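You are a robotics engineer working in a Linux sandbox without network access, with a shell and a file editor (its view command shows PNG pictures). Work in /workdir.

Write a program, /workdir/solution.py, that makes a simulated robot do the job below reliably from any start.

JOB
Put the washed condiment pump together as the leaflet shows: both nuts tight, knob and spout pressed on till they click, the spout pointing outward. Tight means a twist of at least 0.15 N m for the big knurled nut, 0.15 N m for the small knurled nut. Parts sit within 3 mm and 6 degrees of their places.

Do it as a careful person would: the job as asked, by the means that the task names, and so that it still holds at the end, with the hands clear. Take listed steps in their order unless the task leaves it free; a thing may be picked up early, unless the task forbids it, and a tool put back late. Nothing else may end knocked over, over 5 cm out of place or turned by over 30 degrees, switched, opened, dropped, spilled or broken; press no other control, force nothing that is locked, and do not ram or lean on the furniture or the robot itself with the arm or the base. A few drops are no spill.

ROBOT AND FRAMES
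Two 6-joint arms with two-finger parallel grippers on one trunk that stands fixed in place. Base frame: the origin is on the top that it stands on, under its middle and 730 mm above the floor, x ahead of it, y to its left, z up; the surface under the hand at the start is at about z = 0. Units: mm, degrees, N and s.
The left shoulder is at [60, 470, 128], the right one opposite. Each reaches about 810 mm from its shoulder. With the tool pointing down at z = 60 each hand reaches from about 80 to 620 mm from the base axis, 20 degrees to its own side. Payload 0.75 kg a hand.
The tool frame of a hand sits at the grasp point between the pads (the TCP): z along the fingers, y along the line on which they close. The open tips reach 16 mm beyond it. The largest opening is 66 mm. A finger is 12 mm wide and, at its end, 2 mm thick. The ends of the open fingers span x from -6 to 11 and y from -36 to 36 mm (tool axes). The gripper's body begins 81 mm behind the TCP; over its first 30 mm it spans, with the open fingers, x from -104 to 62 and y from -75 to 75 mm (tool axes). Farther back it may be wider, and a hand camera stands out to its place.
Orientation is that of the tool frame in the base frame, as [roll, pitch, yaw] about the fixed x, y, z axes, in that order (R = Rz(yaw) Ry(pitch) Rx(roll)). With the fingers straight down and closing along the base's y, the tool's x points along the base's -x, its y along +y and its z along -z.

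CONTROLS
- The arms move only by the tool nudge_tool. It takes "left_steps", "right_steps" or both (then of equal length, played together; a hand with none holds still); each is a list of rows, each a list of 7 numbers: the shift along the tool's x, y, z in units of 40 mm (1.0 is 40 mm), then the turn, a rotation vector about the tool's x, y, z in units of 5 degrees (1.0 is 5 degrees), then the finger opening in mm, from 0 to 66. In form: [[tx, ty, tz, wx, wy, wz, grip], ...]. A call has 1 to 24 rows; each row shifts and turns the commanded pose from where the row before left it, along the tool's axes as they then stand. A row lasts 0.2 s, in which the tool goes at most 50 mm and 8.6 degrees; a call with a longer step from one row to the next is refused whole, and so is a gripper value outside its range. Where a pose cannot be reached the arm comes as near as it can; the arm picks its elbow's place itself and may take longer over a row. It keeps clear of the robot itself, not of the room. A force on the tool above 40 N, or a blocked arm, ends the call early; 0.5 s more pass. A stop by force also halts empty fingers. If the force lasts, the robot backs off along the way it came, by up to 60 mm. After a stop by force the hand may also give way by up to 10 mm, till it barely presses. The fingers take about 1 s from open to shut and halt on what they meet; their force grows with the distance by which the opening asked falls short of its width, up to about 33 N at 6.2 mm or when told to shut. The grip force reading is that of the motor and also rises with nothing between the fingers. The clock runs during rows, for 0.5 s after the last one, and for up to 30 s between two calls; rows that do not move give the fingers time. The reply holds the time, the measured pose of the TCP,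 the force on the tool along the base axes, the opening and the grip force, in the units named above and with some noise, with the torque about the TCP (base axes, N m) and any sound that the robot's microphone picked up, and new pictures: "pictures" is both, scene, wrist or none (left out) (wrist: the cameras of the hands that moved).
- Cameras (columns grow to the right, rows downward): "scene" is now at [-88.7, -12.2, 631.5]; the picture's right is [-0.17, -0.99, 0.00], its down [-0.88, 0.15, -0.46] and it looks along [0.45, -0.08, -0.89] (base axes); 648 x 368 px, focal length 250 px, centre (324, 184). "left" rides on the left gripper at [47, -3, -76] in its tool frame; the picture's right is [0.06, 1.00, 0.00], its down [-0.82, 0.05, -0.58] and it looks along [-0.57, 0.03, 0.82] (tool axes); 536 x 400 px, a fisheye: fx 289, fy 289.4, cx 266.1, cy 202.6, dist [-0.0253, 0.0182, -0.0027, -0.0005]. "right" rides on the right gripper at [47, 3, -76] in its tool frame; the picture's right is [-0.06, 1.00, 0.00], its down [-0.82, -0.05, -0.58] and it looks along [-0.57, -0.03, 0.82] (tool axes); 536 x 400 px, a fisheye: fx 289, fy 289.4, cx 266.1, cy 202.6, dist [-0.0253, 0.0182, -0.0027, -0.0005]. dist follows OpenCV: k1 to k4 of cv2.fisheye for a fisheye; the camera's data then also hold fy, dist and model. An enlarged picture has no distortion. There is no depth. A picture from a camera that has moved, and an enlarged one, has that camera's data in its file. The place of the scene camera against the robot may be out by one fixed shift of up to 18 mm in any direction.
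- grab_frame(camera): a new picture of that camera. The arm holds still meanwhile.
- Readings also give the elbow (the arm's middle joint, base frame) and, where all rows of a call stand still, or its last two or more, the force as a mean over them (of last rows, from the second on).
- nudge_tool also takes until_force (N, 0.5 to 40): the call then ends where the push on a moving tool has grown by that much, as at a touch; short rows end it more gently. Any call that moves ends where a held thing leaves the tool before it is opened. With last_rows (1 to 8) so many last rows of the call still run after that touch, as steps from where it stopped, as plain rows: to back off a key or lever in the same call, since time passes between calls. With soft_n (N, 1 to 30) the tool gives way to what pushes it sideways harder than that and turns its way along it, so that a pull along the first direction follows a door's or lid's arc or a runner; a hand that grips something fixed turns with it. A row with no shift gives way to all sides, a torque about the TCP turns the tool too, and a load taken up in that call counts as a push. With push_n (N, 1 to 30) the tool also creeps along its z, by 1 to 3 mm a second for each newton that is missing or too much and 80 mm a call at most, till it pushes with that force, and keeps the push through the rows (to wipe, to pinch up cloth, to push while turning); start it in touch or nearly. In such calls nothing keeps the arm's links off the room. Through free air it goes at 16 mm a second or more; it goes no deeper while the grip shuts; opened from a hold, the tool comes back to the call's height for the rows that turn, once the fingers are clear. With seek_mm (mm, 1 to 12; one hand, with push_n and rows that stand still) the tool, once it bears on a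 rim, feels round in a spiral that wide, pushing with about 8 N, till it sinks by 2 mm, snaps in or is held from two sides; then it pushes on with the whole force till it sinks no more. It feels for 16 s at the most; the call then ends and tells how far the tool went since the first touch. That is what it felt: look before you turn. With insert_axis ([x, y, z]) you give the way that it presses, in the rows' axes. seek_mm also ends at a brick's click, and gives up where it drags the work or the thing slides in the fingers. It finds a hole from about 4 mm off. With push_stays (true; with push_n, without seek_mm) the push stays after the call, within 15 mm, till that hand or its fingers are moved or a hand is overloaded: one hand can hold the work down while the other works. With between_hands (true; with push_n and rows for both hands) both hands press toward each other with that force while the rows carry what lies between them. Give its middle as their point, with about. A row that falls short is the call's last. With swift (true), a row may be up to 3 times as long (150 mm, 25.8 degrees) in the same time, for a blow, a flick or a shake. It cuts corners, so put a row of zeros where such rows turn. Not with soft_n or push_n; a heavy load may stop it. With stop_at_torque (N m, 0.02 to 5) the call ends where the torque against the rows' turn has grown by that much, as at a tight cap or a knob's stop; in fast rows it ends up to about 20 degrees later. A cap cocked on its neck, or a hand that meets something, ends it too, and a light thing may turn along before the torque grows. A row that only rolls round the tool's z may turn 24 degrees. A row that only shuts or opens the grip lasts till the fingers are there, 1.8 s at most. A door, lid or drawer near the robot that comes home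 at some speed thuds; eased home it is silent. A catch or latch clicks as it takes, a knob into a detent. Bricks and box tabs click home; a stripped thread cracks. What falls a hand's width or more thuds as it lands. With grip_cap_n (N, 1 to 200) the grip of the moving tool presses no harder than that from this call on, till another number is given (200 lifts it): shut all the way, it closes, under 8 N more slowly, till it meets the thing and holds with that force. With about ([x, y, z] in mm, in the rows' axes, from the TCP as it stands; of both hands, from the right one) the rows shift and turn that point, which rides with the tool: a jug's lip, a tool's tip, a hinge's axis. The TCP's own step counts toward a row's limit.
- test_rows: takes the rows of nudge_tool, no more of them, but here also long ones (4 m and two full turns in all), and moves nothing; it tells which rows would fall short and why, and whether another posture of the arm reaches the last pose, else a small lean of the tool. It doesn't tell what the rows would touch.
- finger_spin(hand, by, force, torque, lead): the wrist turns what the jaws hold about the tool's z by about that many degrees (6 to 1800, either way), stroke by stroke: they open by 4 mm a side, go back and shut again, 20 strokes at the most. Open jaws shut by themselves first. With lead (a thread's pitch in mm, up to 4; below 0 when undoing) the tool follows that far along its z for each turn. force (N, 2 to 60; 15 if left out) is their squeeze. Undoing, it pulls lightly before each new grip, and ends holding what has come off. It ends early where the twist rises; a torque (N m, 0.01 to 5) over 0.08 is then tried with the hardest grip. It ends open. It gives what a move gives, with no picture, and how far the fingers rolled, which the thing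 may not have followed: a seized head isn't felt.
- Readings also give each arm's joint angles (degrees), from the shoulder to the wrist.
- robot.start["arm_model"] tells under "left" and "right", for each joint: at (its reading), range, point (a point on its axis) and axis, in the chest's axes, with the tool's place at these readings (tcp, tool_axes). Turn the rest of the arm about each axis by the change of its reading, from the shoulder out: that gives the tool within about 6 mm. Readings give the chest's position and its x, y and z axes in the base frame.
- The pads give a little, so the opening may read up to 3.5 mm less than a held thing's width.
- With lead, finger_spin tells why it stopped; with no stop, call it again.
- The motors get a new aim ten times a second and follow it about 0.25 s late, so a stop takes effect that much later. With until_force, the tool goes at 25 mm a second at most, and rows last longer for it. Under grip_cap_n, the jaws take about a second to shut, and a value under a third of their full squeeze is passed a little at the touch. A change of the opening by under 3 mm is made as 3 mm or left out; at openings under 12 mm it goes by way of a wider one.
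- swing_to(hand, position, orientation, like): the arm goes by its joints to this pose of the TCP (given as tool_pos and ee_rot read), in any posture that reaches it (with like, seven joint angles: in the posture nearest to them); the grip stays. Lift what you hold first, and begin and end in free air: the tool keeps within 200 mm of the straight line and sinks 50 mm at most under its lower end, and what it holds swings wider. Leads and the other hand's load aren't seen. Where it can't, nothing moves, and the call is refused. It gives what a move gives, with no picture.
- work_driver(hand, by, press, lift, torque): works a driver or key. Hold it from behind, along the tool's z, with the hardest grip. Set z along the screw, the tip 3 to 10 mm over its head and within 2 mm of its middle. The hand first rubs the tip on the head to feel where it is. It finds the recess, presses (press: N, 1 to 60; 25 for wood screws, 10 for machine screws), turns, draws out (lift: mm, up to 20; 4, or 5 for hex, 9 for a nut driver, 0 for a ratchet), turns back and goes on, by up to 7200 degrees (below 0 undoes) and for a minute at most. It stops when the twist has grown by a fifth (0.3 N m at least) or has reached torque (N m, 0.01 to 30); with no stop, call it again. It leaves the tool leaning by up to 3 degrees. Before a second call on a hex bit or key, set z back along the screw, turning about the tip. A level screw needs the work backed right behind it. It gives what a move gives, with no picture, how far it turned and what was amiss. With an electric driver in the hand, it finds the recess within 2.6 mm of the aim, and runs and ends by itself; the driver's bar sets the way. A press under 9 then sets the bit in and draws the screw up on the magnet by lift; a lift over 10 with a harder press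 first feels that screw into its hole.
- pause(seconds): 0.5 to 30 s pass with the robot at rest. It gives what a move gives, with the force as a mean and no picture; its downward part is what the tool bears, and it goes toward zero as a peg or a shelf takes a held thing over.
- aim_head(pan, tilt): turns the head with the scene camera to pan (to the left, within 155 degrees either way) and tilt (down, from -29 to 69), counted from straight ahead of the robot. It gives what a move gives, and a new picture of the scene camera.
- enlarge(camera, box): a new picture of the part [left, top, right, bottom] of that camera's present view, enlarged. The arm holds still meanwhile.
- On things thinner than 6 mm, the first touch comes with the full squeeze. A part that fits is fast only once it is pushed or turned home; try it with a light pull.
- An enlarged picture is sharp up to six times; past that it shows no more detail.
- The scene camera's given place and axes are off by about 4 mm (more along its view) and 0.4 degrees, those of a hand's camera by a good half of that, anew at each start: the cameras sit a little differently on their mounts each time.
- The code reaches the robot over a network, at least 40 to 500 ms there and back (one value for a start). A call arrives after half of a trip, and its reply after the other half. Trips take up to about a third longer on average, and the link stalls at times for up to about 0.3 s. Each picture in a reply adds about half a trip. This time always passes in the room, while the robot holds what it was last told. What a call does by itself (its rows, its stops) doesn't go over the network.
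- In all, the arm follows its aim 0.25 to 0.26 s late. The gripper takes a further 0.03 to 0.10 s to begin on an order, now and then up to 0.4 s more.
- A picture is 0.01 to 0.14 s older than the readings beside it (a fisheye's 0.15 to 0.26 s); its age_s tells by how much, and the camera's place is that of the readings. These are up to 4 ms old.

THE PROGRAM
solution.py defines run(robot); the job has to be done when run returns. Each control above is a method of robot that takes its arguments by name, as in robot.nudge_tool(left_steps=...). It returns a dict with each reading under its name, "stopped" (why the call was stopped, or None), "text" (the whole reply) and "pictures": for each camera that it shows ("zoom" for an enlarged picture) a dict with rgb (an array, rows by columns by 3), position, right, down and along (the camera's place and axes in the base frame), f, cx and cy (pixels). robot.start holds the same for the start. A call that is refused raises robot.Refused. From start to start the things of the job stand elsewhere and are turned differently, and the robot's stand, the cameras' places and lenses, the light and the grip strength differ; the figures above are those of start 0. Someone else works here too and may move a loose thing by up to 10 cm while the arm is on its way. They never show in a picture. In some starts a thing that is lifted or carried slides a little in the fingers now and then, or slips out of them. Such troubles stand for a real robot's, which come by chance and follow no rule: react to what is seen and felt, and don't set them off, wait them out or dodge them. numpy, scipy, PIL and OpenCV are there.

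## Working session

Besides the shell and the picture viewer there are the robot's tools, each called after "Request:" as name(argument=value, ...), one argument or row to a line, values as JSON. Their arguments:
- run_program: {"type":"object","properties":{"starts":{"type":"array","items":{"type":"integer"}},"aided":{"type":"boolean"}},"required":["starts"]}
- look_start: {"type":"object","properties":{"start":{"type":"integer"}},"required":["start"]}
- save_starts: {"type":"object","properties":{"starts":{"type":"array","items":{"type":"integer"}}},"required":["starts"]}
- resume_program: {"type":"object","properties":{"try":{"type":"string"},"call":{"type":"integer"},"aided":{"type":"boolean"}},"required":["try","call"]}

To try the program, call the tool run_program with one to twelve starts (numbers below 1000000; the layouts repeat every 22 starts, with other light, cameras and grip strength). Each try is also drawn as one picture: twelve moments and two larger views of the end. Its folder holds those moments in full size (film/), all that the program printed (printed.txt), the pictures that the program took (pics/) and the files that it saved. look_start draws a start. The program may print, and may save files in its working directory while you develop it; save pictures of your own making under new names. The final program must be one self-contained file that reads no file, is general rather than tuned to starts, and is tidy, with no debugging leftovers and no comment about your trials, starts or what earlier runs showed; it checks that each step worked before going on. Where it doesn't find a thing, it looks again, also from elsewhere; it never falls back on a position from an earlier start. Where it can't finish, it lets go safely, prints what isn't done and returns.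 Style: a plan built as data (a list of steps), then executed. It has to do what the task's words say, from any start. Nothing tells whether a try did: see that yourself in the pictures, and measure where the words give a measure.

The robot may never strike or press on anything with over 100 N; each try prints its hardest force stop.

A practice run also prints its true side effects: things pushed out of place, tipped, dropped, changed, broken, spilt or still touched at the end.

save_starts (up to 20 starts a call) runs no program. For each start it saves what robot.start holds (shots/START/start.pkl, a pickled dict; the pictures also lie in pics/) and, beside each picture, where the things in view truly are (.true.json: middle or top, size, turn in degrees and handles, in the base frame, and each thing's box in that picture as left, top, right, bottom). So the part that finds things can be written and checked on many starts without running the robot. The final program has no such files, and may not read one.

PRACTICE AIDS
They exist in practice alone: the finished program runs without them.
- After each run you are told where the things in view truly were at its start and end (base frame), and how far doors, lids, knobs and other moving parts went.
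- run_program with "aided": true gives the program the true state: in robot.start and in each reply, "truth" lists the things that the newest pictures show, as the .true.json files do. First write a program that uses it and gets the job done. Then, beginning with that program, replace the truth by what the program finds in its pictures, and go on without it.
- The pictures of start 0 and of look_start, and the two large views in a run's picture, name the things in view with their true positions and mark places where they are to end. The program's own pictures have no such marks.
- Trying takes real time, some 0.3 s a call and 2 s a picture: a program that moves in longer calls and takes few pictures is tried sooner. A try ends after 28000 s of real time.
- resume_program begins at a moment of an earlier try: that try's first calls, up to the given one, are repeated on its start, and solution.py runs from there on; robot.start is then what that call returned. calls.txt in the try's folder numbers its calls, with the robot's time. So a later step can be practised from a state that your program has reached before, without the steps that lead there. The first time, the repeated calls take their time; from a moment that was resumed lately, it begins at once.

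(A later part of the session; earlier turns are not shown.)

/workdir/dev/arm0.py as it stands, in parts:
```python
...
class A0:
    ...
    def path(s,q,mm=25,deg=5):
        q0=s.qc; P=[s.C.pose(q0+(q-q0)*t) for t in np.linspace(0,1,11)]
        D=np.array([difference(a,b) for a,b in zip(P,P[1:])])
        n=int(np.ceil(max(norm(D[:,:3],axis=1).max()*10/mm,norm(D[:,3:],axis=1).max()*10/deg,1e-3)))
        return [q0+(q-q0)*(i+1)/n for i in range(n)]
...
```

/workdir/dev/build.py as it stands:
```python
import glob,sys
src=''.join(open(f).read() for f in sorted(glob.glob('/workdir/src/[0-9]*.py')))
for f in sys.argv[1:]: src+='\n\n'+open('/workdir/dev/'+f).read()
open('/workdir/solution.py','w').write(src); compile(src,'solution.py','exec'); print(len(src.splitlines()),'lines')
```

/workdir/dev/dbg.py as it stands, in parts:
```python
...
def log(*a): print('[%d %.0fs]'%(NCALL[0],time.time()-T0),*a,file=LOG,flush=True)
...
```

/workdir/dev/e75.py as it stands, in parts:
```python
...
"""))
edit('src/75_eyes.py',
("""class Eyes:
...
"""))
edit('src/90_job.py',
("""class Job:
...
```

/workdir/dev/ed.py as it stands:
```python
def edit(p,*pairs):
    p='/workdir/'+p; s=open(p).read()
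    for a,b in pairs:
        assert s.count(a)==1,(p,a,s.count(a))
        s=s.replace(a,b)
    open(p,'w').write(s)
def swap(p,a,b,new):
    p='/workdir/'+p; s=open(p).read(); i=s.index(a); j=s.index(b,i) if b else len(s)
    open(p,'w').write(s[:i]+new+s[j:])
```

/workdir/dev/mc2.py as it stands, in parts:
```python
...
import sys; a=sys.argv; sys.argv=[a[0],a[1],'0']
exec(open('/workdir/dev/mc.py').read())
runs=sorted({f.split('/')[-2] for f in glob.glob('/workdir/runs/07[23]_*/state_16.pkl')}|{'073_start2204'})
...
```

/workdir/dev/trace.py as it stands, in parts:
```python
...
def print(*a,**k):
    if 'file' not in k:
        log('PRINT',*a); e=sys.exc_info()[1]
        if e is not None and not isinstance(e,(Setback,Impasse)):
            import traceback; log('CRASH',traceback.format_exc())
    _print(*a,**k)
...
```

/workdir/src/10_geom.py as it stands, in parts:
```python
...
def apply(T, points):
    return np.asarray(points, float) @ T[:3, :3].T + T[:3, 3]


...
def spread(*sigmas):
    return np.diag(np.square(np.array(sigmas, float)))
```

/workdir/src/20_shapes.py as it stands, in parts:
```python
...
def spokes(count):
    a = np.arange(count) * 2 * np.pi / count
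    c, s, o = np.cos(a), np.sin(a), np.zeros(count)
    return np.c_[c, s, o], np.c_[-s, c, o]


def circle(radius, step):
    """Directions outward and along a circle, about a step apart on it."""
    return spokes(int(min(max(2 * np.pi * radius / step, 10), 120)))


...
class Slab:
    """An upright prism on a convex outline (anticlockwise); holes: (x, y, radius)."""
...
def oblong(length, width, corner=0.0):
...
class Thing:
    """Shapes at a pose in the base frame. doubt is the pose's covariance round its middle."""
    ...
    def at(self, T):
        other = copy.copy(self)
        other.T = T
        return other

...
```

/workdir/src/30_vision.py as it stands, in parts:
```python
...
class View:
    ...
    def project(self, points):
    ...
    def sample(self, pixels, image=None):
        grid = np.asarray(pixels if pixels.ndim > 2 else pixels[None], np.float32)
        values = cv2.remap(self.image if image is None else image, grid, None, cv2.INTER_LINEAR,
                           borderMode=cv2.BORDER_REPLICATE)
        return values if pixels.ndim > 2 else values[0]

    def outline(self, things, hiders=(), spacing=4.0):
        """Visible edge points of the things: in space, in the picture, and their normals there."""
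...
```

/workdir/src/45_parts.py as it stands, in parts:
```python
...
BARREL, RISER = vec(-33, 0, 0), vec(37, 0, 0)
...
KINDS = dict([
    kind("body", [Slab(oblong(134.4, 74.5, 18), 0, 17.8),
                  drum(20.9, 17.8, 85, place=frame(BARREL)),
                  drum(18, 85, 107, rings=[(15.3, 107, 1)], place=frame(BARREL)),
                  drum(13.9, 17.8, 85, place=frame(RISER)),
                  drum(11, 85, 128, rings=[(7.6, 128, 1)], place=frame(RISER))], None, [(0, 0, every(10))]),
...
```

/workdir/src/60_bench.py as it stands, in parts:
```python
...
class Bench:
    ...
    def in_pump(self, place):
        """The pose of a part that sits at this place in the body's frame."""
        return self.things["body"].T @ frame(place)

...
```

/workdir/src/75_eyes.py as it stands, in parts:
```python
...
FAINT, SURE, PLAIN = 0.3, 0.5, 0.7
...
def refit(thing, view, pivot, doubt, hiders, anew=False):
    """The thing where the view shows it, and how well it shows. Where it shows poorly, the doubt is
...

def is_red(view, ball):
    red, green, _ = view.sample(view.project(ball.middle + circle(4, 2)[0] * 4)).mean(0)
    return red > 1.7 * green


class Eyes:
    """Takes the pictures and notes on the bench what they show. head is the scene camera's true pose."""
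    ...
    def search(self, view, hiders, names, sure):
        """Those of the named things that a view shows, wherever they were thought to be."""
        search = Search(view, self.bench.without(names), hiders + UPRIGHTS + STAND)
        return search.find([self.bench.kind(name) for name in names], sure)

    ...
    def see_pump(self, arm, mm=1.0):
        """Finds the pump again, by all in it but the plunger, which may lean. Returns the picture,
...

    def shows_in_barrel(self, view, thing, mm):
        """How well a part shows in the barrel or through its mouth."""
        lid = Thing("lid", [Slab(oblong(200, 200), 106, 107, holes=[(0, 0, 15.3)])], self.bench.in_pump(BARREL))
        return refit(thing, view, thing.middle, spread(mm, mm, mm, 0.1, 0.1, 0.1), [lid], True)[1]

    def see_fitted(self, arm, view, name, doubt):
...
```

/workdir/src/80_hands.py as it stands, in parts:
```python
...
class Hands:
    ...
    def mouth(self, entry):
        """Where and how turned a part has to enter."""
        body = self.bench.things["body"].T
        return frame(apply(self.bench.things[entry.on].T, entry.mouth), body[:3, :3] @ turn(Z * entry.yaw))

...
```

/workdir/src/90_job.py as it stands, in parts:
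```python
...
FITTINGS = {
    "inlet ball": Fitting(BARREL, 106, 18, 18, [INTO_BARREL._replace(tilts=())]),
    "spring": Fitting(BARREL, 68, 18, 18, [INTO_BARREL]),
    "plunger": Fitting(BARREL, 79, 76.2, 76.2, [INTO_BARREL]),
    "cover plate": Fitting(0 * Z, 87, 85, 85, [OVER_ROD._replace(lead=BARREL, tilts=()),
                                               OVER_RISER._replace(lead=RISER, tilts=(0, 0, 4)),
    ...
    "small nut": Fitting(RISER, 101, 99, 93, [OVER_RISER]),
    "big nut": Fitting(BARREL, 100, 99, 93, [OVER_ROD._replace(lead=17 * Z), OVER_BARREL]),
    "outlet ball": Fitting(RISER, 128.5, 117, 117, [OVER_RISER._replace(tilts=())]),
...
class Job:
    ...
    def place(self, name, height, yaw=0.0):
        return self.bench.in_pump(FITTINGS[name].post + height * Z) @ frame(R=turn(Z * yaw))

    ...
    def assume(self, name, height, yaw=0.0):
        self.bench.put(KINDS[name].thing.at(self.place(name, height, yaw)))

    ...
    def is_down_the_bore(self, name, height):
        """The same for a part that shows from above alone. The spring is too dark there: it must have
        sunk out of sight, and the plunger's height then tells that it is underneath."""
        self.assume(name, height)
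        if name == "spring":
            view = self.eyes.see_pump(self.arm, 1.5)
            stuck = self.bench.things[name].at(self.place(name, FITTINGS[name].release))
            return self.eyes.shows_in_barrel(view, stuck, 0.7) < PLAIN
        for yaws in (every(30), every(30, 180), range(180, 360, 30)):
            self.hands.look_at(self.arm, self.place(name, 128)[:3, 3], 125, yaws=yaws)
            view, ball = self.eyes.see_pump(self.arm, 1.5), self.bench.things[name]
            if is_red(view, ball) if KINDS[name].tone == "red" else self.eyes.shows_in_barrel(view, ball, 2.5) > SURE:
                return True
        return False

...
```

```bash
cd /workdir; python - <<'E'
import sys; sys.path.insert(0,'/workdir/dev')
from ed import *
edit('src/75_eyes.py',('''def is_red(view, ball):
    red, green, _ = view.sample(view.project(ball.middle + circle(4, 2)[0] * 4)).mean(0)
    return red > 1.7 * green


''',''),
('''    def shows_in_barrel(self, view, thing, mm):
        """How well a part shows in the barrel or through its mouth."""
        lid = Thing("lid", [Slab(oblong(200, 200), 106, 107, holes=[(0, 0, 15.3)])], self.bench.in_pump(BARREL))
        return refit(thing, view, thing.middle, spread(mm, mm, mm, 0.1, 0.1, 0.1), [lid], True)[1]
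''','''    def shows_down_bore(self, view, name):
        """Whether a sunken part shows from above: the outlet ball by its colour, the spring by its
        rings along the barrel's smooth wall, the inlet ball by its outline."""
        thing, barrel, around = self.bench.things[name], self.bench.in_pump(BARREL), spokes(24)[0]
        if name == "outlet ball":
            red, green, _ = view.sample(view.project(thing.middle + 4 * around)).mean(0)
            return red > 1.7 * green
        if name == "spring":
            wall = np.array([view.project(apply(barrel, 15.3 * around + z * Z)) for z in range(30, 76, 3)])
            shades = np.log(view.sample(wall).mean(2) + 10)
            return np.median(np.abs(np.diff(shades, axis=0)).sum(0)) > 0.8
        lid = Thing("lid", [Slab(oblong(200, 200), 106, 107, holes=[(0, 0, 15.3)])], barrel)
        return refit(thing, view, thing.middle, spread(2.5, 2.5, 2.5, 0.1, 0.1, 0.1), [lid])[1] > SURE
'''))
edit('src/90_job.py',('''        """The same for a part that shows from above alone. The spring is too dark there: it must have
        sunk out of sight, and the plunger's height then tells that it is underneath."""
        self.assume(name, height)
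        if name == "spring":
            view = self.eyes.see_pump(self.arm, 1.5)
            stuck = self.bench.things[name].at(self.place(name, FITTINGS[name].release))
            return self.eyes.shows_in_barrel(view, stuck, 0.7) < PLAIN
''','''        """The same for a part that shows from above alone."""
        self.assume(name, height)
'''),('''            view, ball = self.eyes.see_pump(self.arm, 1.5), self.bench.things[name]
            if is_red(view, ball) if KINDS[name].tone == "red" else self.eyes.shows_in_barrel(view, ball, 2.5) > SURE:
''','''            if self.eyes.shows_down_bore(self.eyes.see_pump(self.arm, 1.5), name):
'''))
E
grep -n "is_red\|shows_in_barrel" src/* dev/trace.py; cat src/70_search.py | sed -n 1,253p
```

```text
# ---------------------------------------------------------------------------
# Finding things whose places are not known.
# ---------------------------------------------------------------------------

WORK_AREA = Slab(np.array(oblong(700, 960)) + (350, -150), -1, 0)
SQUAT = ("knob", "big nut", "small nut", "first collar", "second collar")
Candidate = namedtuple("Candidate", "evidence score thing")


def oddity(thing):
    """What is held against a squat part that does not stand on its foot."""
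    return min(angle_between(thing.axis, Z) / 300, 0.15) * (thing.name in SQUAT)


def widened(mask, pixels):
    return cv2.distanceTransform((~mask).astype(np.uint8), cv2.DIST_L2, 5) <= pixels


def opened(mask, pixels):
    """What is left of a mask where discs of this radius fit into it."""
    return widened(~widened(~mask, pixels), pixels)


def expanses(mask, pixels):
    """The pieces of a mask that are larger than a square of this side."""
    labels = ndimage.label(mask)[0]
    return mask & (np.bincount(labels.ravel()) > pixels ** 2)[labels]


def borders(masks):
    """Where, within two pixels, one of the masks gives way to another."""
    kinds = np.argmax(masks, axis=0).astype(np.uint8)
    return cv2.morphologyEx(kinds, cv2.MORPH_GRADIENT, np.ones((5, 5), np.uint8)) > 0


def paint(view, things, grow=0):
    """The mask of the things in a view."""
    mask = np.zeros(view.image.shape[:2], np.uint8)
    for thing in things:
        for shape in thing.shapes:
            points = apply(thing.T, shape.beads())
            pixels = view.project(points[(points - view.eye) @ view.T[:3, 2] > 5])
            if len(pixels) > 2:
                cv2.fillConvexPoly(mask, cv2.convexHull(np.round(pixels).astype(np.int32)), 1)
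    return widened(mask > 0, grow) if grow else mask > 0


def tones(view, table):
    """Masks of the colours, which are judged against that of the table."""
    logs = np.log(np.maximum(view.image, 0) + 6)
    red, green, blue = np.moveaxis(logs - np.median(logs[table], axis=0), 2, 0)
    warm, cool, light = red - green, blue - green, (red + green + blue) / 3
    glaring = (light > -0.05) & (warm < -0.2) & (cool - warm > 0.56)
    return {"red": (warm > 0.4) & (light > -1.1),
            "yellow": (cool < -0.35) & (warm < 0.15) & (light > -0.9),
            "blue": ((warm < -0.38) & (cool > 0.25)) | glaring,
            "white": (cool > 0.1) & (warm > -0.33) & (light > -0.05) & ~glaring,
            "black": (light < -0.5) & (cool > 0.03) & (warm > -0.4),
            "table": (warm > -0.08) & (warm < 0.3) & (cool < 0.1) & (cool > -0.45) & (light > -1.3) & (light < 0.3)}


class Search:
    """Looks through one view. It tries each kind of thing, in each way that it may lie, at the places
    where the view shows its colour, or edges that nothing known accounts for."""

    def __init__(self, view, bench, hiders):
        self.view, self.bench, self.hiders = view, bench, list(hiders)
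        width, height = view.size.astype(int)
        pixels = np.dstack(np.meshgrid(np.arange(0, width, 4), np.arange(0, height, 4)))
        ground = view.on_level(pixels.reshape(-1, 2), 0).reshape(*pixels.shape[:2], 3)
        area = WORK_AREA.covers(ground)
        self.area = cv2.resize(area.astype(np.uint8), (width, height)) > 0
        self.scale = view.scale(np.median(ground[area], axis=0))
        self.area &= ~paint(view, hiders, self.px(4))
        bare = self.area & ~paint(view, bench.others())
        self.tones = tones(view, bare if bare.any() else self.area)
        self.plain = self.tones["table"] | self.tones["blue"] | expanses(self.tones["white"], self.px(80))
        kinds = [self.tones[tone] for tone in ("table", "blue", "red", "yellow")] + [~self.plain]
        view.emphasis, view.fields = np.where(borders(kinds), 1, 0.5).astype(np.float32), {}
        view.field(1.5)
        self.edges = view.fields[0]

    def px(self, mm):
        return max(1, round(mm * self.scale))

    def heed_table(self):
        """Lets those edges count most that border on the table, and so are not printed ones."""
        table = widened(expanses(opened(self.tones["table"], 2), self.px(40)), 4)
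        self.edges = self.edges * np.where(table, 1, 0.3).astype(np.float32)[..., None]

    def explain(self):
        """Takes the edges of all known things out of the view's edge field."""
        known = self.bench.others()
        taken = np.zeros(self.area.shape, np.uint8)
        for pixel in np.round(self.view.outline(known, self.hiders, 2.0)[1]).astype(int):
            cv2.circle(taken, pixel.tolist(), self.px(1.6), 1, -1)
        self.view.fields = {0: self.edges * (1 - taken[..., None])}
        plain = self.plain | paint(self.view, self.bench.others(*BOARDS), self.px(2))
        self.odd = self.area & ~plain
        self.enclosed = self.odd & ~opened(~(plain & self.area), self.px(60))

    def share(self, mask, pixels):
        """Which of the places in the picture lie on a mask."""
        return self.view.sample(pixels, mask.view(np.uint8)) > 0

    def peaks(self, image, mm, least):
        """Where a picture, blurred by so much, is highest all round."""
        shrink = max(1, self.px(mm) // 3)
        image = cv2.resize(image.astype(np.float32), None, None, 1 / shrink, 1 / shrink, cv2.INTER_AREA)
        image = cv2.GaussianBlur(image, (0, 0), self.px(mm) / shrink, borderType=cv2.BORDER_CONSTANT)
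        rows, columns = np.nonzero((image > least) & (image == ndimage.maximum_filter(image, 7)))
        spots = []
        for spot in np.c_[columns, rows][np.argsort(-image[rows, columns])] * shrink + shrink // 2:
            if all(norm(spot - other) > self.px(2.5 * mm) for other in spots):
                spots.append(spot)
        return spots

    def spots(self, kind):
        radius, tone = kind.thing.radius, kind.tone
        if kind.thing.name not in PARTS:
            return self.peaks(self.tones[tone], 0.25 * radius, 0.5)
        odd = self.enclosed
        spots = self.peaks(odd & self.tones[tone] if tone else odd, max(3, radius / 5), 0.3 if radius > 70 else 0.12)
        ring = circle(1, 0.2)[0][:, :2] * self.px(radius + 15)
        return [spot for spot in spots if self.share(odd, spot + ring).mean() < 0.6]

    def grounded(self, thing):
        """The thing moved along its line of sight till it rests on the table, a board or a rail."""
        ray = unit(thing.middle - self.view.eye)
        for height in (0, BOARD_TOP, RAIL_TOP):
            thing = thing.at(shifted(thing.T, ray * (height - thing.beads()[:, 2].min()) / ray[2]))
            beads = thing.beads()
            if (beads[:, 2] > self.bench.floor(beads, -1.5, rails=True) - 3.5).all():
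                break
        return thing

    def slid(self, thing, shift):
        """The thing moved on its level, so that it shifts by so much in the picture."""
        goal = self.view.on_level(self.view.project(thing.middle) + shift, thing.middle[2])[0]
        return thing.at(shifted(thing.T, goal - thing.middle))

    def guesses(self, kind, spot):
        """Ways to lay a thing's outline near a spot in the picture, roughly; the best first."""
        view, guesses = self.view, []
        for R in kind.rests + kind.leaning * self.bench.uneven(view.on_level(spot, 10)[0], kind.thing.radius + 8):
            thing = resting(kind.thing, R, 0 * Z)
            thing = thing.at(shifted(thing.T, view.on_level(spot, thing.middle[2])[0] * (1, 1, 0)))
            scale = view.scale(thing.middle)
            _, pixels, normals = view.outline([thing], (), np.clip(thing.radius / 10, 3, 12) * scale)
            if len(pixels) >= 8:
                reach = 6 + thing.radius * (0.9 if thing.name == "plunger" else 0.5)
                scores, shifts = view.slide(pixels, normals, reach * scale, max(1.5, round(2 * self.scale)))
                best = np.unravel_index(np.argmax(scores), scores.shape)
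                guesses.append((scores[best] - oddity(thing), self.slid(thing, shifts[best])))
        return sorted(guesses, key=lambda guess: -guess[0])

    def refined(self, thing):
        hiders = self.hiders + self.bench.others(*BOARDS)
        tilt = 0.05 if thing.name not in PARTS[2:] or abs(thing.axis[2]) > 0.9999 else 5
        for reaches in ((4, 3, 2), (2, 1.5)):
            thing = self.grounded(thing) if thing.name in PARTS else thing
            thing = self.slid(thing, self.view.best_shift([thing], self.px(2), hiders)[0])
            doubt = spread(3, 3, 0.05, tilt, tilt, 5)
            thing = thing.moved(fit([thing], self.view, thing.middle, doubt, None, hiders, reaches).move)
        if thing.name in PARTS:
            thing = self.grounded(thing)
            depth = np.r_[unit(thing.middle - self.view.eye), 0 * Z] * self.bench.uneven(thing.middle, thing.radius + 8)
            thing.doubt = spread(1, 1, 2 * (tilt > 1), 1.5 * tilt, 1.5 * tilt, 3) + 25 * np.outer(depth, depth)
        return thing

    def weigh(self, thing):
        """How well a thing shows where it is put: its score, and that summed along its outline."""
        view, tone = self.view, KINDS[thing.name].tone
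        hiders = self.hiders + self.bench.others(*BOARDS)
        _, pixels, normals = view.outline([thing], hiders, 3.0)
        if thing.name in BOARDS and len(pixels):
            bare = np.any([self.share(self.plain, pixels + side * normals) for side in (-3, 3)], axis=0)
            pixels, normals = pixels[bare], normals[bare]
        in_area = WORK_AREA.covers(thing.T[:3, 3], 300 * (thing.name in LEAFLETS))
        whole = len(thing.edges(view.eye, 3.0 / view.scale(thing.T[:3, 3]))[0]) * (thing.name in PARTS)
        if len(pixels) < max(10, 0.5 * whole) or not in_area or self.bench.collides(thing):
            return Candidate(0, 0, thing)
        score = (view.sample(pixels, view.field(1.5)) * doubled(normals)).sum(1).mean()
        middle = pixels.mean(0)
        if tone:
            inside = paint(view, [thing]) & ~paint(view, hiders)
            score *= min(1, 0.3 + 1.5 * self.tones[tone][inside].sum() / max(inside.sum(), 1))
        if thing.name in PARTS:
            rim = pixels[ConvexHull(pixels, qhull_options="QJ").vertices]
            score *= min(1, 1.2 - 0.7 * self.share(self.odd, rim + self.px(3) * unit(rim - middle)).mean())
        return Candidate((score - oddity(thing) - 0.15) * len(pixels), score, thing)

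    def find(self, kinds, sure):
        """Puts those things of these kinds that show on the bench, the plainest first, and returns them."""
        self.explain()
        trials, drawn, found = [], {}, []
        for kind in kinds:
            name, shapes = kind.thing.name, id(kind.thing.shapes)
            if shapes not in drawn:
                spots = self.spots(kind)
                guesses = [guess for spot in spots for guess in self.guesses(kind, spot)[:max(3, 15 // len(spots))]]
                guesses.sort(key=lambda guess: -guess[0])
                drawn[shapes] = [self.refined(thing) for score, thing in guesses[:15] if score > 0.15]
                if name in BOARDS:
                    drawn[shapes] += [thing.at(thing.T @ frame(R=turn(180 * Z))) for thing in drawn[shapes]]
            trials += [thing.named(name) for thing in drawn[shapes]]
        while candidates := [candidate for candidate in map(self.weigh, trials) if candidate.score > sure]:
            best = max(candidates, key=lambda candidate: candidate.evidence).thing
            found.append(best)
            self.bench.things[best.name] = best
            self.explain()
            trials = [candidate.thing for candidate in candidates if candidate.thing.name != best.name]
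        self.view.fields = {0: self.edges}
        return found

    def clutter(self):
        """Points that fill the space where large unknown things may stand."""
        solid = ~opened(~expanses(opened(self.odd, self.px(5)), self.px(60)), self.px(6))
        corners = WORK_AREA.corners
        ground = np.array(list(itertools.product(*map(np.arange, corners.min(0)[:2], corners.max(0)[:2], (8, 8)), [0])))
        points = []
        for height in range(0, 80, 8):
            ground = ground[self.share(solid, self.view.project(ground + height * Z))] if len(ground) else ground
            points.append(ground + height * Z)
        return np.concatenate(points[1:])


def mosaic(link, scene):
    """The middle of the scene camera's picture, put together from nine enlarged ones."""
    width, height, rows, tiles = 162, 92, [], []
    for top in 40 + height * np.arange(3):
        rows.append([])
        for left in 110 + width * np.arange(3):
            box = [int(edge) for edge in (left, top, left + width, top + height)]
            tiles.append(link("enlarge", camera="scene", box=box)["pictures"]["zoom"])
            whole = scene["rgb"][top:top + height, left:left + width].astype(float)
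            small = cv2.resize(tiles[-1]["rgb"], (width, height), interpolation=cv2.INTER_AREA)
            fair = (whole.max(2) < 240) & (whole.min(2) > 30)
            gain = np.median(whole[fair] / np.maximum(small[fair], 1), axis=0) if fair.any() else 1
            rows[-1].append(np.clip(tiles[-1]["rgb"] * gain, 0, 255).astype(np.float32))
    return {**tiles[0], "rgb": np.vstack([np.hstack(row) for row in rows])}


def locate_camera(view):
    """Sets the scene camera's pose right by the robot's own stand."""
    trials = []
    for rise in (-12, -4, 4, 12):
        view.T = shifted(view.told, rise * Z)
        view.T = inverse(sight(STAND, view, view.eye, spread(10, 10, 6, 0.3, 0.3, 0.3), UPRIGHTS).move) @ view.T
        trials.append((view.agreement(STAND, UPRIGHTS), view.T))
    view.T = max(trials, key=lambda trial: trial[0])[1]
```

```bash
cd /workdir; python - <<'E'
import re,glob,collections
# setbacks and attempts by step over recent logging runs
tot=collections.Counter(); 
for d in sorted(glob.glob('runs/0[57][2347]_start*')):
    if d[5:8] not in ('057','072','073','074'): continue
    t=open(d+'/log.txt').read()
    for m in re.findall(r'PRINT (.*)',t):
        if 'put together' not in m: tot[m]+=1; 
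for k,v in sorted(tot.items()): print(v,k)
# entries: misses per part
miss=collections.defaultdict(list)
for d in sorted(glob.glob('runs/0[57][2347]_start*')):
    if d[5:8] not in ('057','072','073','074'): continue
    t=open(d+'/log.txt').read()
    for part in re.split(r'STEP ',t)[1:]:
        n=len(re.findall('see_touching',part)); miss[part.split(' robot')[0]].append((n,d[-4:]))
for k,v in miss.items():
    if any(n for n,_ in v): print(k,len(v),collections.Counter(n for n,_ in v).most_common(),[x for x in v if x[0]>2])
E
```

```text
1 Gave up: 10 tries have failed. Not done: put the knob on the rod; press the knob on; take the hands away
1 Gave up: 10 tries have failed. Not done: put the spout on the riser; point the spout outward; press the spout on; put the first collar on the rod; put the second collar on the rod; put the knob on the rod; press the knob on; take the hands away
1 Gave up: the plunger is nowhere to be seen. Not done: put the plunger into the barrel; lay the cover plate on; put the small nut on the riser; tighten the small nut; put the big nut on the barrel; tighten the big nut; put the outlet ball into the riser; put the spout on the riser; point the spout outward; press the spout on; put the first collar on the rod; put the second collar on the rod; put the knob on the rod; press the knob on; take the hands away
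1 lay the cover plate on: the cover plate has slipped
1 lay the cover plate on: the right arm was stopped in row 6 (right hand): the held thing left the tool; the commanded pose is now the measured one
1 put the big nut on the barrel: the big nut has slipped
2 put the big nut on the barrel: the right arm was stopped in row 6 (right hand): the held thing left the tool; the commanded pose is now the measured one
1 put the big nut on the barrel: the right arm was stopped in row 7 (right hand): the held thing left the tool; the commanded pose is now the measured one
1 put the first collar on the rod: the first collar is not where it was
3 put the knob on the rod: the knob is not where it was
10 put the knob on the rod: there is no clear way for the arm
1 put the outlet ball into the riser: the right arm was stopped in row 9 (right hand): the held thing left the tool; the commanded pose is now the measured one
1 put the plunger into the barrel: the plunger has not come to rest in its place
1 put the plunger into the barrel: the plunger has shifted in the fingers
2 put the second collar on the rod: the hand would come too near the robot's body
1 put the small nut on the riser: the right arm was stopped in row 6 (right hand): the held thing left the tool; the commanded pose is now the measured one
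1 put the small nut on the riser: the small nut does not go in
1 put the small nut on the riser: the small nut is not where it was
5 put the spout on the riser: the arm does not reach there
3 put the spout on the riser: the left arm is held up
1 put the spout on the riser: the left arm was stopped in row 3 (left hand): the held thing left the tool; the commanded pose is now the measured one
1 put the spout on the riser: the right arm was stopped in row 6 (right hand): the held thing left the tool; the commanded pose is now the measured one
1 put the spout on the riser: the right arm was stopped in row 8 (right hand): the held thing left the tool; the commanded pose is now the measured one
1 put the spout on the riser: the spout has shifted in the fingers
2 put the spout on the riser: there is no clear way for the arm
4 put the spout on the riser: there is no room to set the spout down
3 put the spring into the barrel: the spring does not go in
2 put the spring into the barrel 42 [(0, 36), (2, 4), (28, 1), (32, 1)] [(28, '2225'), (32, '2232')]
4 lay the cover plate on 41 [(0, 36), (2, 5)] []
5 put the small nut on the riser 41 [(0, 30), (2, 6), (4, 2), (6, 2), (18, 1)] [(4, 'rt26'), (6, 'rt33'), (18, 'rt35'), (6, 'rt36'), (4, '2210')]
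7 put the big nut on the barrel 41 [(0, 33), (2, 5), (4, 2), (12, 1)] [(4, 'rt33'), (4, '2204'), (12, '2229')]
13 put the first collar on the rod 40 [(0, 38), (2, 2)] []
```

```bash
cd /workdir; show(){ awk "/STEP $2 /,/STEP $(($2+1)) /" runs/$1/log.txt | grep -E "PLAN|OFFSET|see_load|see_touching|PRINT|see_fitted" | sed -E 's/^\[[^]]*\] *//; s/PLAN [a-z ]+ (direct|relay) ([a-z]+) cost ([0-9.]+) open [0-9]+ tilt ([-0-9.]+).*/\1 t\4/; s/ +/ /g' | cut -c1-120; echo; }; show 074_start2229 7 | head -60; show 057_start33 5 | head -40
```

```text
direct t10.0
see_load big nut 0.71 [-0.01 0.28 -0.1 0.18 -0.1 0. ] d081_see_load_big_nut.jpg
see_fitted plunger 0.21 False [0. 0. 0. 0. 0. 0.] d083_fitted_plunger.jpg
see_load big nut 0.87 [ 0.1 0. 0.01 0.22 -0.26 0. ] d084_see_load_big_nut.jpg
OFFSET [16.8 25.45 36.82] lean 0.5
see_fitted plunger 0.00 False [0. 0. 0. 0. 0. 0.] d086_fitted_plunger.jpg
see_load big nut 0.83 [-0.06 -0.03 0.04 -0.1 0.05 -0. ] d087_see_load_big_nut.jpg
OFFSET [-0.15 -0.48 9.08] lean 0.2
see_fitted plunger 0.00 False [0. 0. 0. 0. 0. 0.] d089_fitted_plunger.jpg
see_load big nut 0.85 [ 0.06 -0.04 0.03 -0.04 -0.26 -0. ] d090_see_load_big_nut.jpg
OFFSET [2.23 1.81 1.83] lean 1.5
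see_touching big nut 0.55 [ 0.01 0.39 0.04 0.98 -0.8 0.01] d091_see_touching_big_nut.jpg
see_fitted plunger 0.00 False [0. 0. 0. 0. 0. 0.] d093_fitted_plunger.jpg
see_load big nut 0.61 [-0.11 -0.46 0.43 -0.12 0.37 -0.05] d094_see_load_big_nut.jpg
OFFSET [-1.53 -1.92 9.86] lean 1.5
see_fitted plunger 0.00 False [0. 0. 0. 0. 0. 0.] d096_fitted_plunger.jpg
see_load big nut 0.83 [ 0.03 0.02 0.16 0.42 -0.39 0.01] d097_see_load_big_nut.jpg
OFFSET [0.27 0.57 1.69] lean 1.8
see_touching big nut 0.55 [ 0.01 0.43 0.04 1.03 -0.72 0.01] d098_see_touching_big_nut.jpg
see_fitted plunger 0.69 True [-0.06 0.05 -0. -0.31 -0.41 -0. ] d100_fitted_plunger.jpg
see_load big nut 0.60 [-0.09 -0.01 0.18 0.21 -0.21 0.03] d101_see_load_big_nut.jpg
OFFSET [-0.83 -3.17 11.72] lean 7.0
see_fitted plunger 0.00 False [0. 0. 0. 0. 0. 0.] d103_fitted_plunger.jpg
see_load big nut 0.82 [-0.1 -0.08 0.12 0.04 0.07 0. ] d104_see_load_big_nut.jpg
OFFSET [-0.25 -0.69 1.64] lean 1.3
see_touching big nut 0.57 [ 0. 0.47 0.04 1.03 -0.8 0.01] d105_see_touching_big_nut.jpg
see_fitted plunger 0.00 False [0. 0. 0. 0. 0. 0.] d107_fitted_plunger.jpg
see_load big nut 0.82 [-0.8 -1.57 1.63 -1.04 0.89 0.01] d108_see_load_big_nut.jpg
OFFSET [-0.75 -1.75 9.74] lean 1.6
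see_fitted plunger 0.00 False [0. 0. 0. 0. 0. 0.] d110_fitted_plunger.jpg
see_load big nut 0.80 [ 0.65 0.82 0.82 4.27 -3.44 0.01] d111_see_load_big_nut.jpg
OFFSET [0.95 0.71 1.15] lean 6.5
see_touching big nut 0.62 [-0.05 -0.05 0.06 0.23 -0.14 0.01] d112_see_touching_big_nut.jpg
see_fitted plunger 0.00 False [0. 0. 0. 0. 0. 0.] d114_fitted_plunger.jpg
see_load big nut 0.71 [-0.23 -0.31 0.57 -0.09 0.11 0.01] d115_see_load_big_nut.jpg
OFFSET [-1.2 -0.73 8.55] lean 0.3
see_fitted plunger 0.00 False [0. 0. 0. 0. 0. 0.] d117_fitted_plunger.jpg
see_load big nut 0.77 [-0.03 -0.08 0.39 0.38 -0.4 0. ] d118_see_load_big_nut.jpg
OFFSET [0.77 1.01 1.47] lean 1.9
see_touching big nut 0.52 [ 0.06 0.28 0.05 0.89 -0.63 0. ] d119_see_touching_big_nut.jpg
see_fitted plunger 0.00 False [0. 0. 0. 0. 0. 0.] d121_fitted_plunger.jpg
see_load big nut 0.80 [-0.8 -1.25 1.32 -0.82 0.71 0.04] d122_see_load_big_nut.jpg
OFFSET [-1.99 -3.61 11.44] lean 7.1
see_fitted plunger 0.00 False [0. 0. 0. 0. 0. 0.] d124_fitted_plunger.jpg
see_load big nut 0.78 [ 0.01 -0.09 0.14 -0.02 -0.17 -0. ] d125_see_load_big_nut.jpg
OFFSET [-0.2 -0.69 1.72] lean 1.2
see_touching big nut 0.50 [ 0.05 0.26 0.05 0.88 -0.57 0. ] d126_see_touching_big_nut.jpg
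see_fitted plunger 0.00 False [0. 0. 0. 0. 0. 0.] d128_fitted_plunger.jpg
see_load big nut 0.78 [-0.08 -0.06 0.07 -0.06 0.14 0. ] d129_see_load_big_nut.jpg
OFFSET [-0.41 0.18 8.13] lean 0.1
see_fitted plunger 0.00 False [0. 0. 0. 0. 0. 0.] d131_fitted_plunger.jpg
see_load big nut 0.75 [ 0.27 0.43 0.28 2.35 -1.62 -0.01] d132_see_load_big_nut.jpg
OFFSET [ 0.28 0.7 -3.92] lean 3.3
see_load big nut 0.68 [-0.07 -0.29 0.07 -0.53 0.3 -0. ] d134_see_load_big_nut.jpg
OFFSET [0.48 0.6 8.49] lean 0.6
see_load big nut 0.65 [ 0. 0.18 0.04 0.44 -0.11 0. ] d136_see_load_big_nut.jpg
OFFSET [ 0.14 0.05 -5.39] lean 0.4
see_fitted big nut 0.76 True [ 0.08 -0.05 0.69 0.17 -0.29 0. ] d138_fitted_big_nut.jpg

direct t-0.0
see_load small nut 0.72 [-0.13 -0.45 -0.23 -0.08 -0.1 0.01] d061_see_load_small_nut.jpg
see_load small nut 0.75 [ 0.08 -0.02 0.22 -0.28 0.16 -0.01] d063_see_load_small_nut.jpg
OFFSET [-16.99 15.2 17.03] lean 1.2
see_load small nut 0.81 [ 0. -0.05 0.11 0.06 -0.22 -0.02] d065_see_load_small_nut.jpg
OFFSET [ 1.45 -0.57 7.38] lean 7.9
see_load small nut 0.69 [-0.45 0.4 0.31 2.33 2.89 0.09] d067_see_load_small_nut.jpg
OFFSET [ 1.72 -0.09 -0.29] lean 3.7
see_touching small nut 0.69 [-0.01 -0. -0. 0.01 0.07 0. ] d068_see_touching_small_nut.jpg
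see_load small nut 0.69 [-0.06 0.05 -0.06 0.1 0.52 0.04] d070_see_load_small_nut.jpg
OFFSET [ 1.05 -0.92 7.28] lean 8.4
see_load small nut 0.67 [-0.4 0.33 0.11 1.96 1.85 0.08] d072_see_load_small_nut.jpg
OFFSET [ 1.05 -0.34 -0.02] lean 2.9
see_touching small nut 0.67 [-0.01 0.01 -0. 0.06 0.06 0. ] d073_see_touching_small_nut.jpg
see_load small nut 0.65 [-0.12 -0.08 0.07 -0.3 0.83 0.12] d075_see_load_small_nut.jpg
OFFSET [ 0.2 -0.41 7.44] lean 8.3
see_load small nut 0.74 [-0.36 0.59 0.17 3.48 2.39 0.09] d077_see_load_small_nut.jpg
OFFSET [ 1.64 -0.55 -0.04] lean 4.2
see_touching small nut 0.75 [-0.01 0.04 -0. 0.19 0.05 -0. ] d078_see_touching_small_nut.jpg
see_load small nut 0.71 [ 0.04 -0.02 -0.05 -0.04 -0.34 -0.03] d080_see_load_small_nut.jpg
OFFSET [ 2.25 -2.08 8.45] lean 7.6
see_load small nut 0.71 [-0. 0.07 0.02 0.35 0.08 0. ] d082_see_load_small_nut.jpg
OFFSET [ 0.67 -0.13 -5.2 ] lean 0.6
see_fitted small nut 0.75 True [ 0.11 -0.04 0.45 -0.03 0.04 -0. ] d084_fitted_small_nut.jpg
```

```bash
cd /workdir; python - <<'E'
import re,glob,collections
res=collections.defaultdict(list)
for d in sorted(glob.glob('runs/0[57]*_start*')):
    try: L=open(d+'/log.txt').read().split('\n')
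    except: continue
    last=None; off=None; fitted=False
    for l in L:
        m=re.search(r'see_load ([a-z ]+) ([0-9.]+) ',l)
        if m: last=float(m[2])
        if 'see_fitted plunger' in l: fitted=True
        if ' pump ' in l: fitted=False
        m=re.search(r'OFFSET \[(.*)\] lean (.*)',l)
        if m: off=[float(x) for x in m[1].split()]+[float(m[2])]
        m=re.search(r'see_touching ([a-z ]+) ([0-9.]+) ',l)
        if m: res[m[1]+(' rod' if fitted else '')].append('z%.1f l%.0f %.2f>%.2f'%(off[2],off[3],last,float(m[2])))
for k,v in res.items():
    if k!='spring': print(k,'; '.join(v))
E
```

```text
small nut z0.1 l1 0.60>0.60; z0.0 l1 0.55>0.55; z-0.1 l1 0.54>0.54; z0.1 l0 0.53>0.53; z-0.3 l1 0.52>0.52; z0.0 l1 0.50>0.50; z0.3 l0 0.52>0.52; z-0.4 l2 0.67>0.67; z0.4 l1 0.79>0.79; z0.2 l1 0.76>0.76; z0.1 l1 0.79>0.79; z0.2 l1 0.78>0.78; z0.6 l1 0.57>0.58; z0.2 l0 0.57>0.57; z-0.3 l4 0.69>0.69; z-0.0 l3 0.67>0.67; z-0.0 l4 0.74>0.75; z-0.3 l4 0.75>0.78; z0.4 l0 0.60>0.59; z0.1 l0 0.59>0.59; z0.3 l0 0.59>0.58; z0.3 l1 0.61>0.60; z0.1 l1 0.60>0.61; z0.3 l1 0.57>0.56; z-0.2 l2 0.60>0.61; z0.2 l0 0.57>0.57; z0.2 l1 0.58>0.57; z-0.2 l6 0.73>0.73; z0.3 l2 0.84>0.84; z0.5 l2 0.83>0.81; z-0.0 l5 0.64>0.64; z0.0 l3 0.69>0.69; z0.5 l1 0.70>0.68; z-0.4 l6 0.60>0.60; z0.5 l7 0.88>0.87; z0.3 l6 0.87>0.86; z0.4 l1 0.85>0.85; z0.1 l2 0.78>0.77; z-0.2 l3 0.55>0.55; z0.4 l1 0.61>0.60
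big nut z-0.8 l7 0.57>0.55; z0.0 l3 0.72>0.73; z-0.4 l4 0.75>0.75; z-0.1 l0 0.82>0.81; z-0.7 l6 0.66>0.74; z-0.1 l2 0.73>0.74; z-0.2 l4 0.72>0.71; z-0.5 l1 0.70>0.68; z0.5 l4 0.64>0.79; z-1.3 l3 0.72>0.81
cover plate z-0.0 l4 0.75>0.75; z0.7 l4 0.62>0.60; z-1.5 l6 0.76>0.58; z-0.6 l1 0.81>0.80; z-0.7 l2 0.78>0.73; z-0.4 l2 0.61>0.73; z1.1 l5 0.72>0.58
first collar rod z0.6 l1 0.73>0.72; z0.7 l1 0.80>0.78
big nut rod z1.7 l2 0.85>0.62; z1.6 l1 0.85>0.60; z1.8 l2 0.85>0.55; z1.7 l2 0.83>0.55; z1.6 l1 0.82>0.57; z1.1 l6 0.80>0.62; z1.5 l2 0.77>0.52; z1.7 l1 0.78>0.50
```

```bash
cd /workdir; sed -i 's/OVER_ROD._replace(lead=17 \* Z)/OVER_ROD._replace(lead=15.3 * Z)/' src/90_job.py; grep -n "15.3 \* Z" src/90_job.py; python dev/build.py dbg.py trace.py; awk 'length>120' src/*; cat > dev/sum.py <<'E'
import re,glob,sys
for d in sorted(glob.glob('/workdir/runs/%s_start*'%sys.argv[1])):
    t=open(d+'/log.txt').read(); print(d.split('/')[-1],'L%d'%(int(d.split('start')[1])%22),re.findall(r'robot (\d+) s cpu (\d+)',t)[-1])
    for part in re.split(r'STEP ',t)[1:]:
        n=len(re.findall(r'see_touching [a-z ]+ [0-9]',part)); ps=re.findall(r'\[(\d+) \d+s\] PRINT (.*)',part); plans=re.findall(r'PLAN [a-z ]+ (direct|relay) ([a-z]+) cost ([0-9.]+)',part)
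        ps=[(a,b.split(': ',1)[-1][:70]) for a,b in ps if 'put together' not in b]
        if n>1 or ps or len(plans)>2 or 'CRASH' in part: print('   ',part.split(' robot')[0],'| misses',n,'| plans',' '.join(p[0][0]+p[1][0]+p[2] for p in plans),ps,'CRASH'*('CRASH' in part))
E
```

```text
22:    "big nut": Fitting(BARREL, 100, 99, 93, [OVER_ROD._replace(lead=15.3 * Z), OVER_BARREL]),
2731 lines
```

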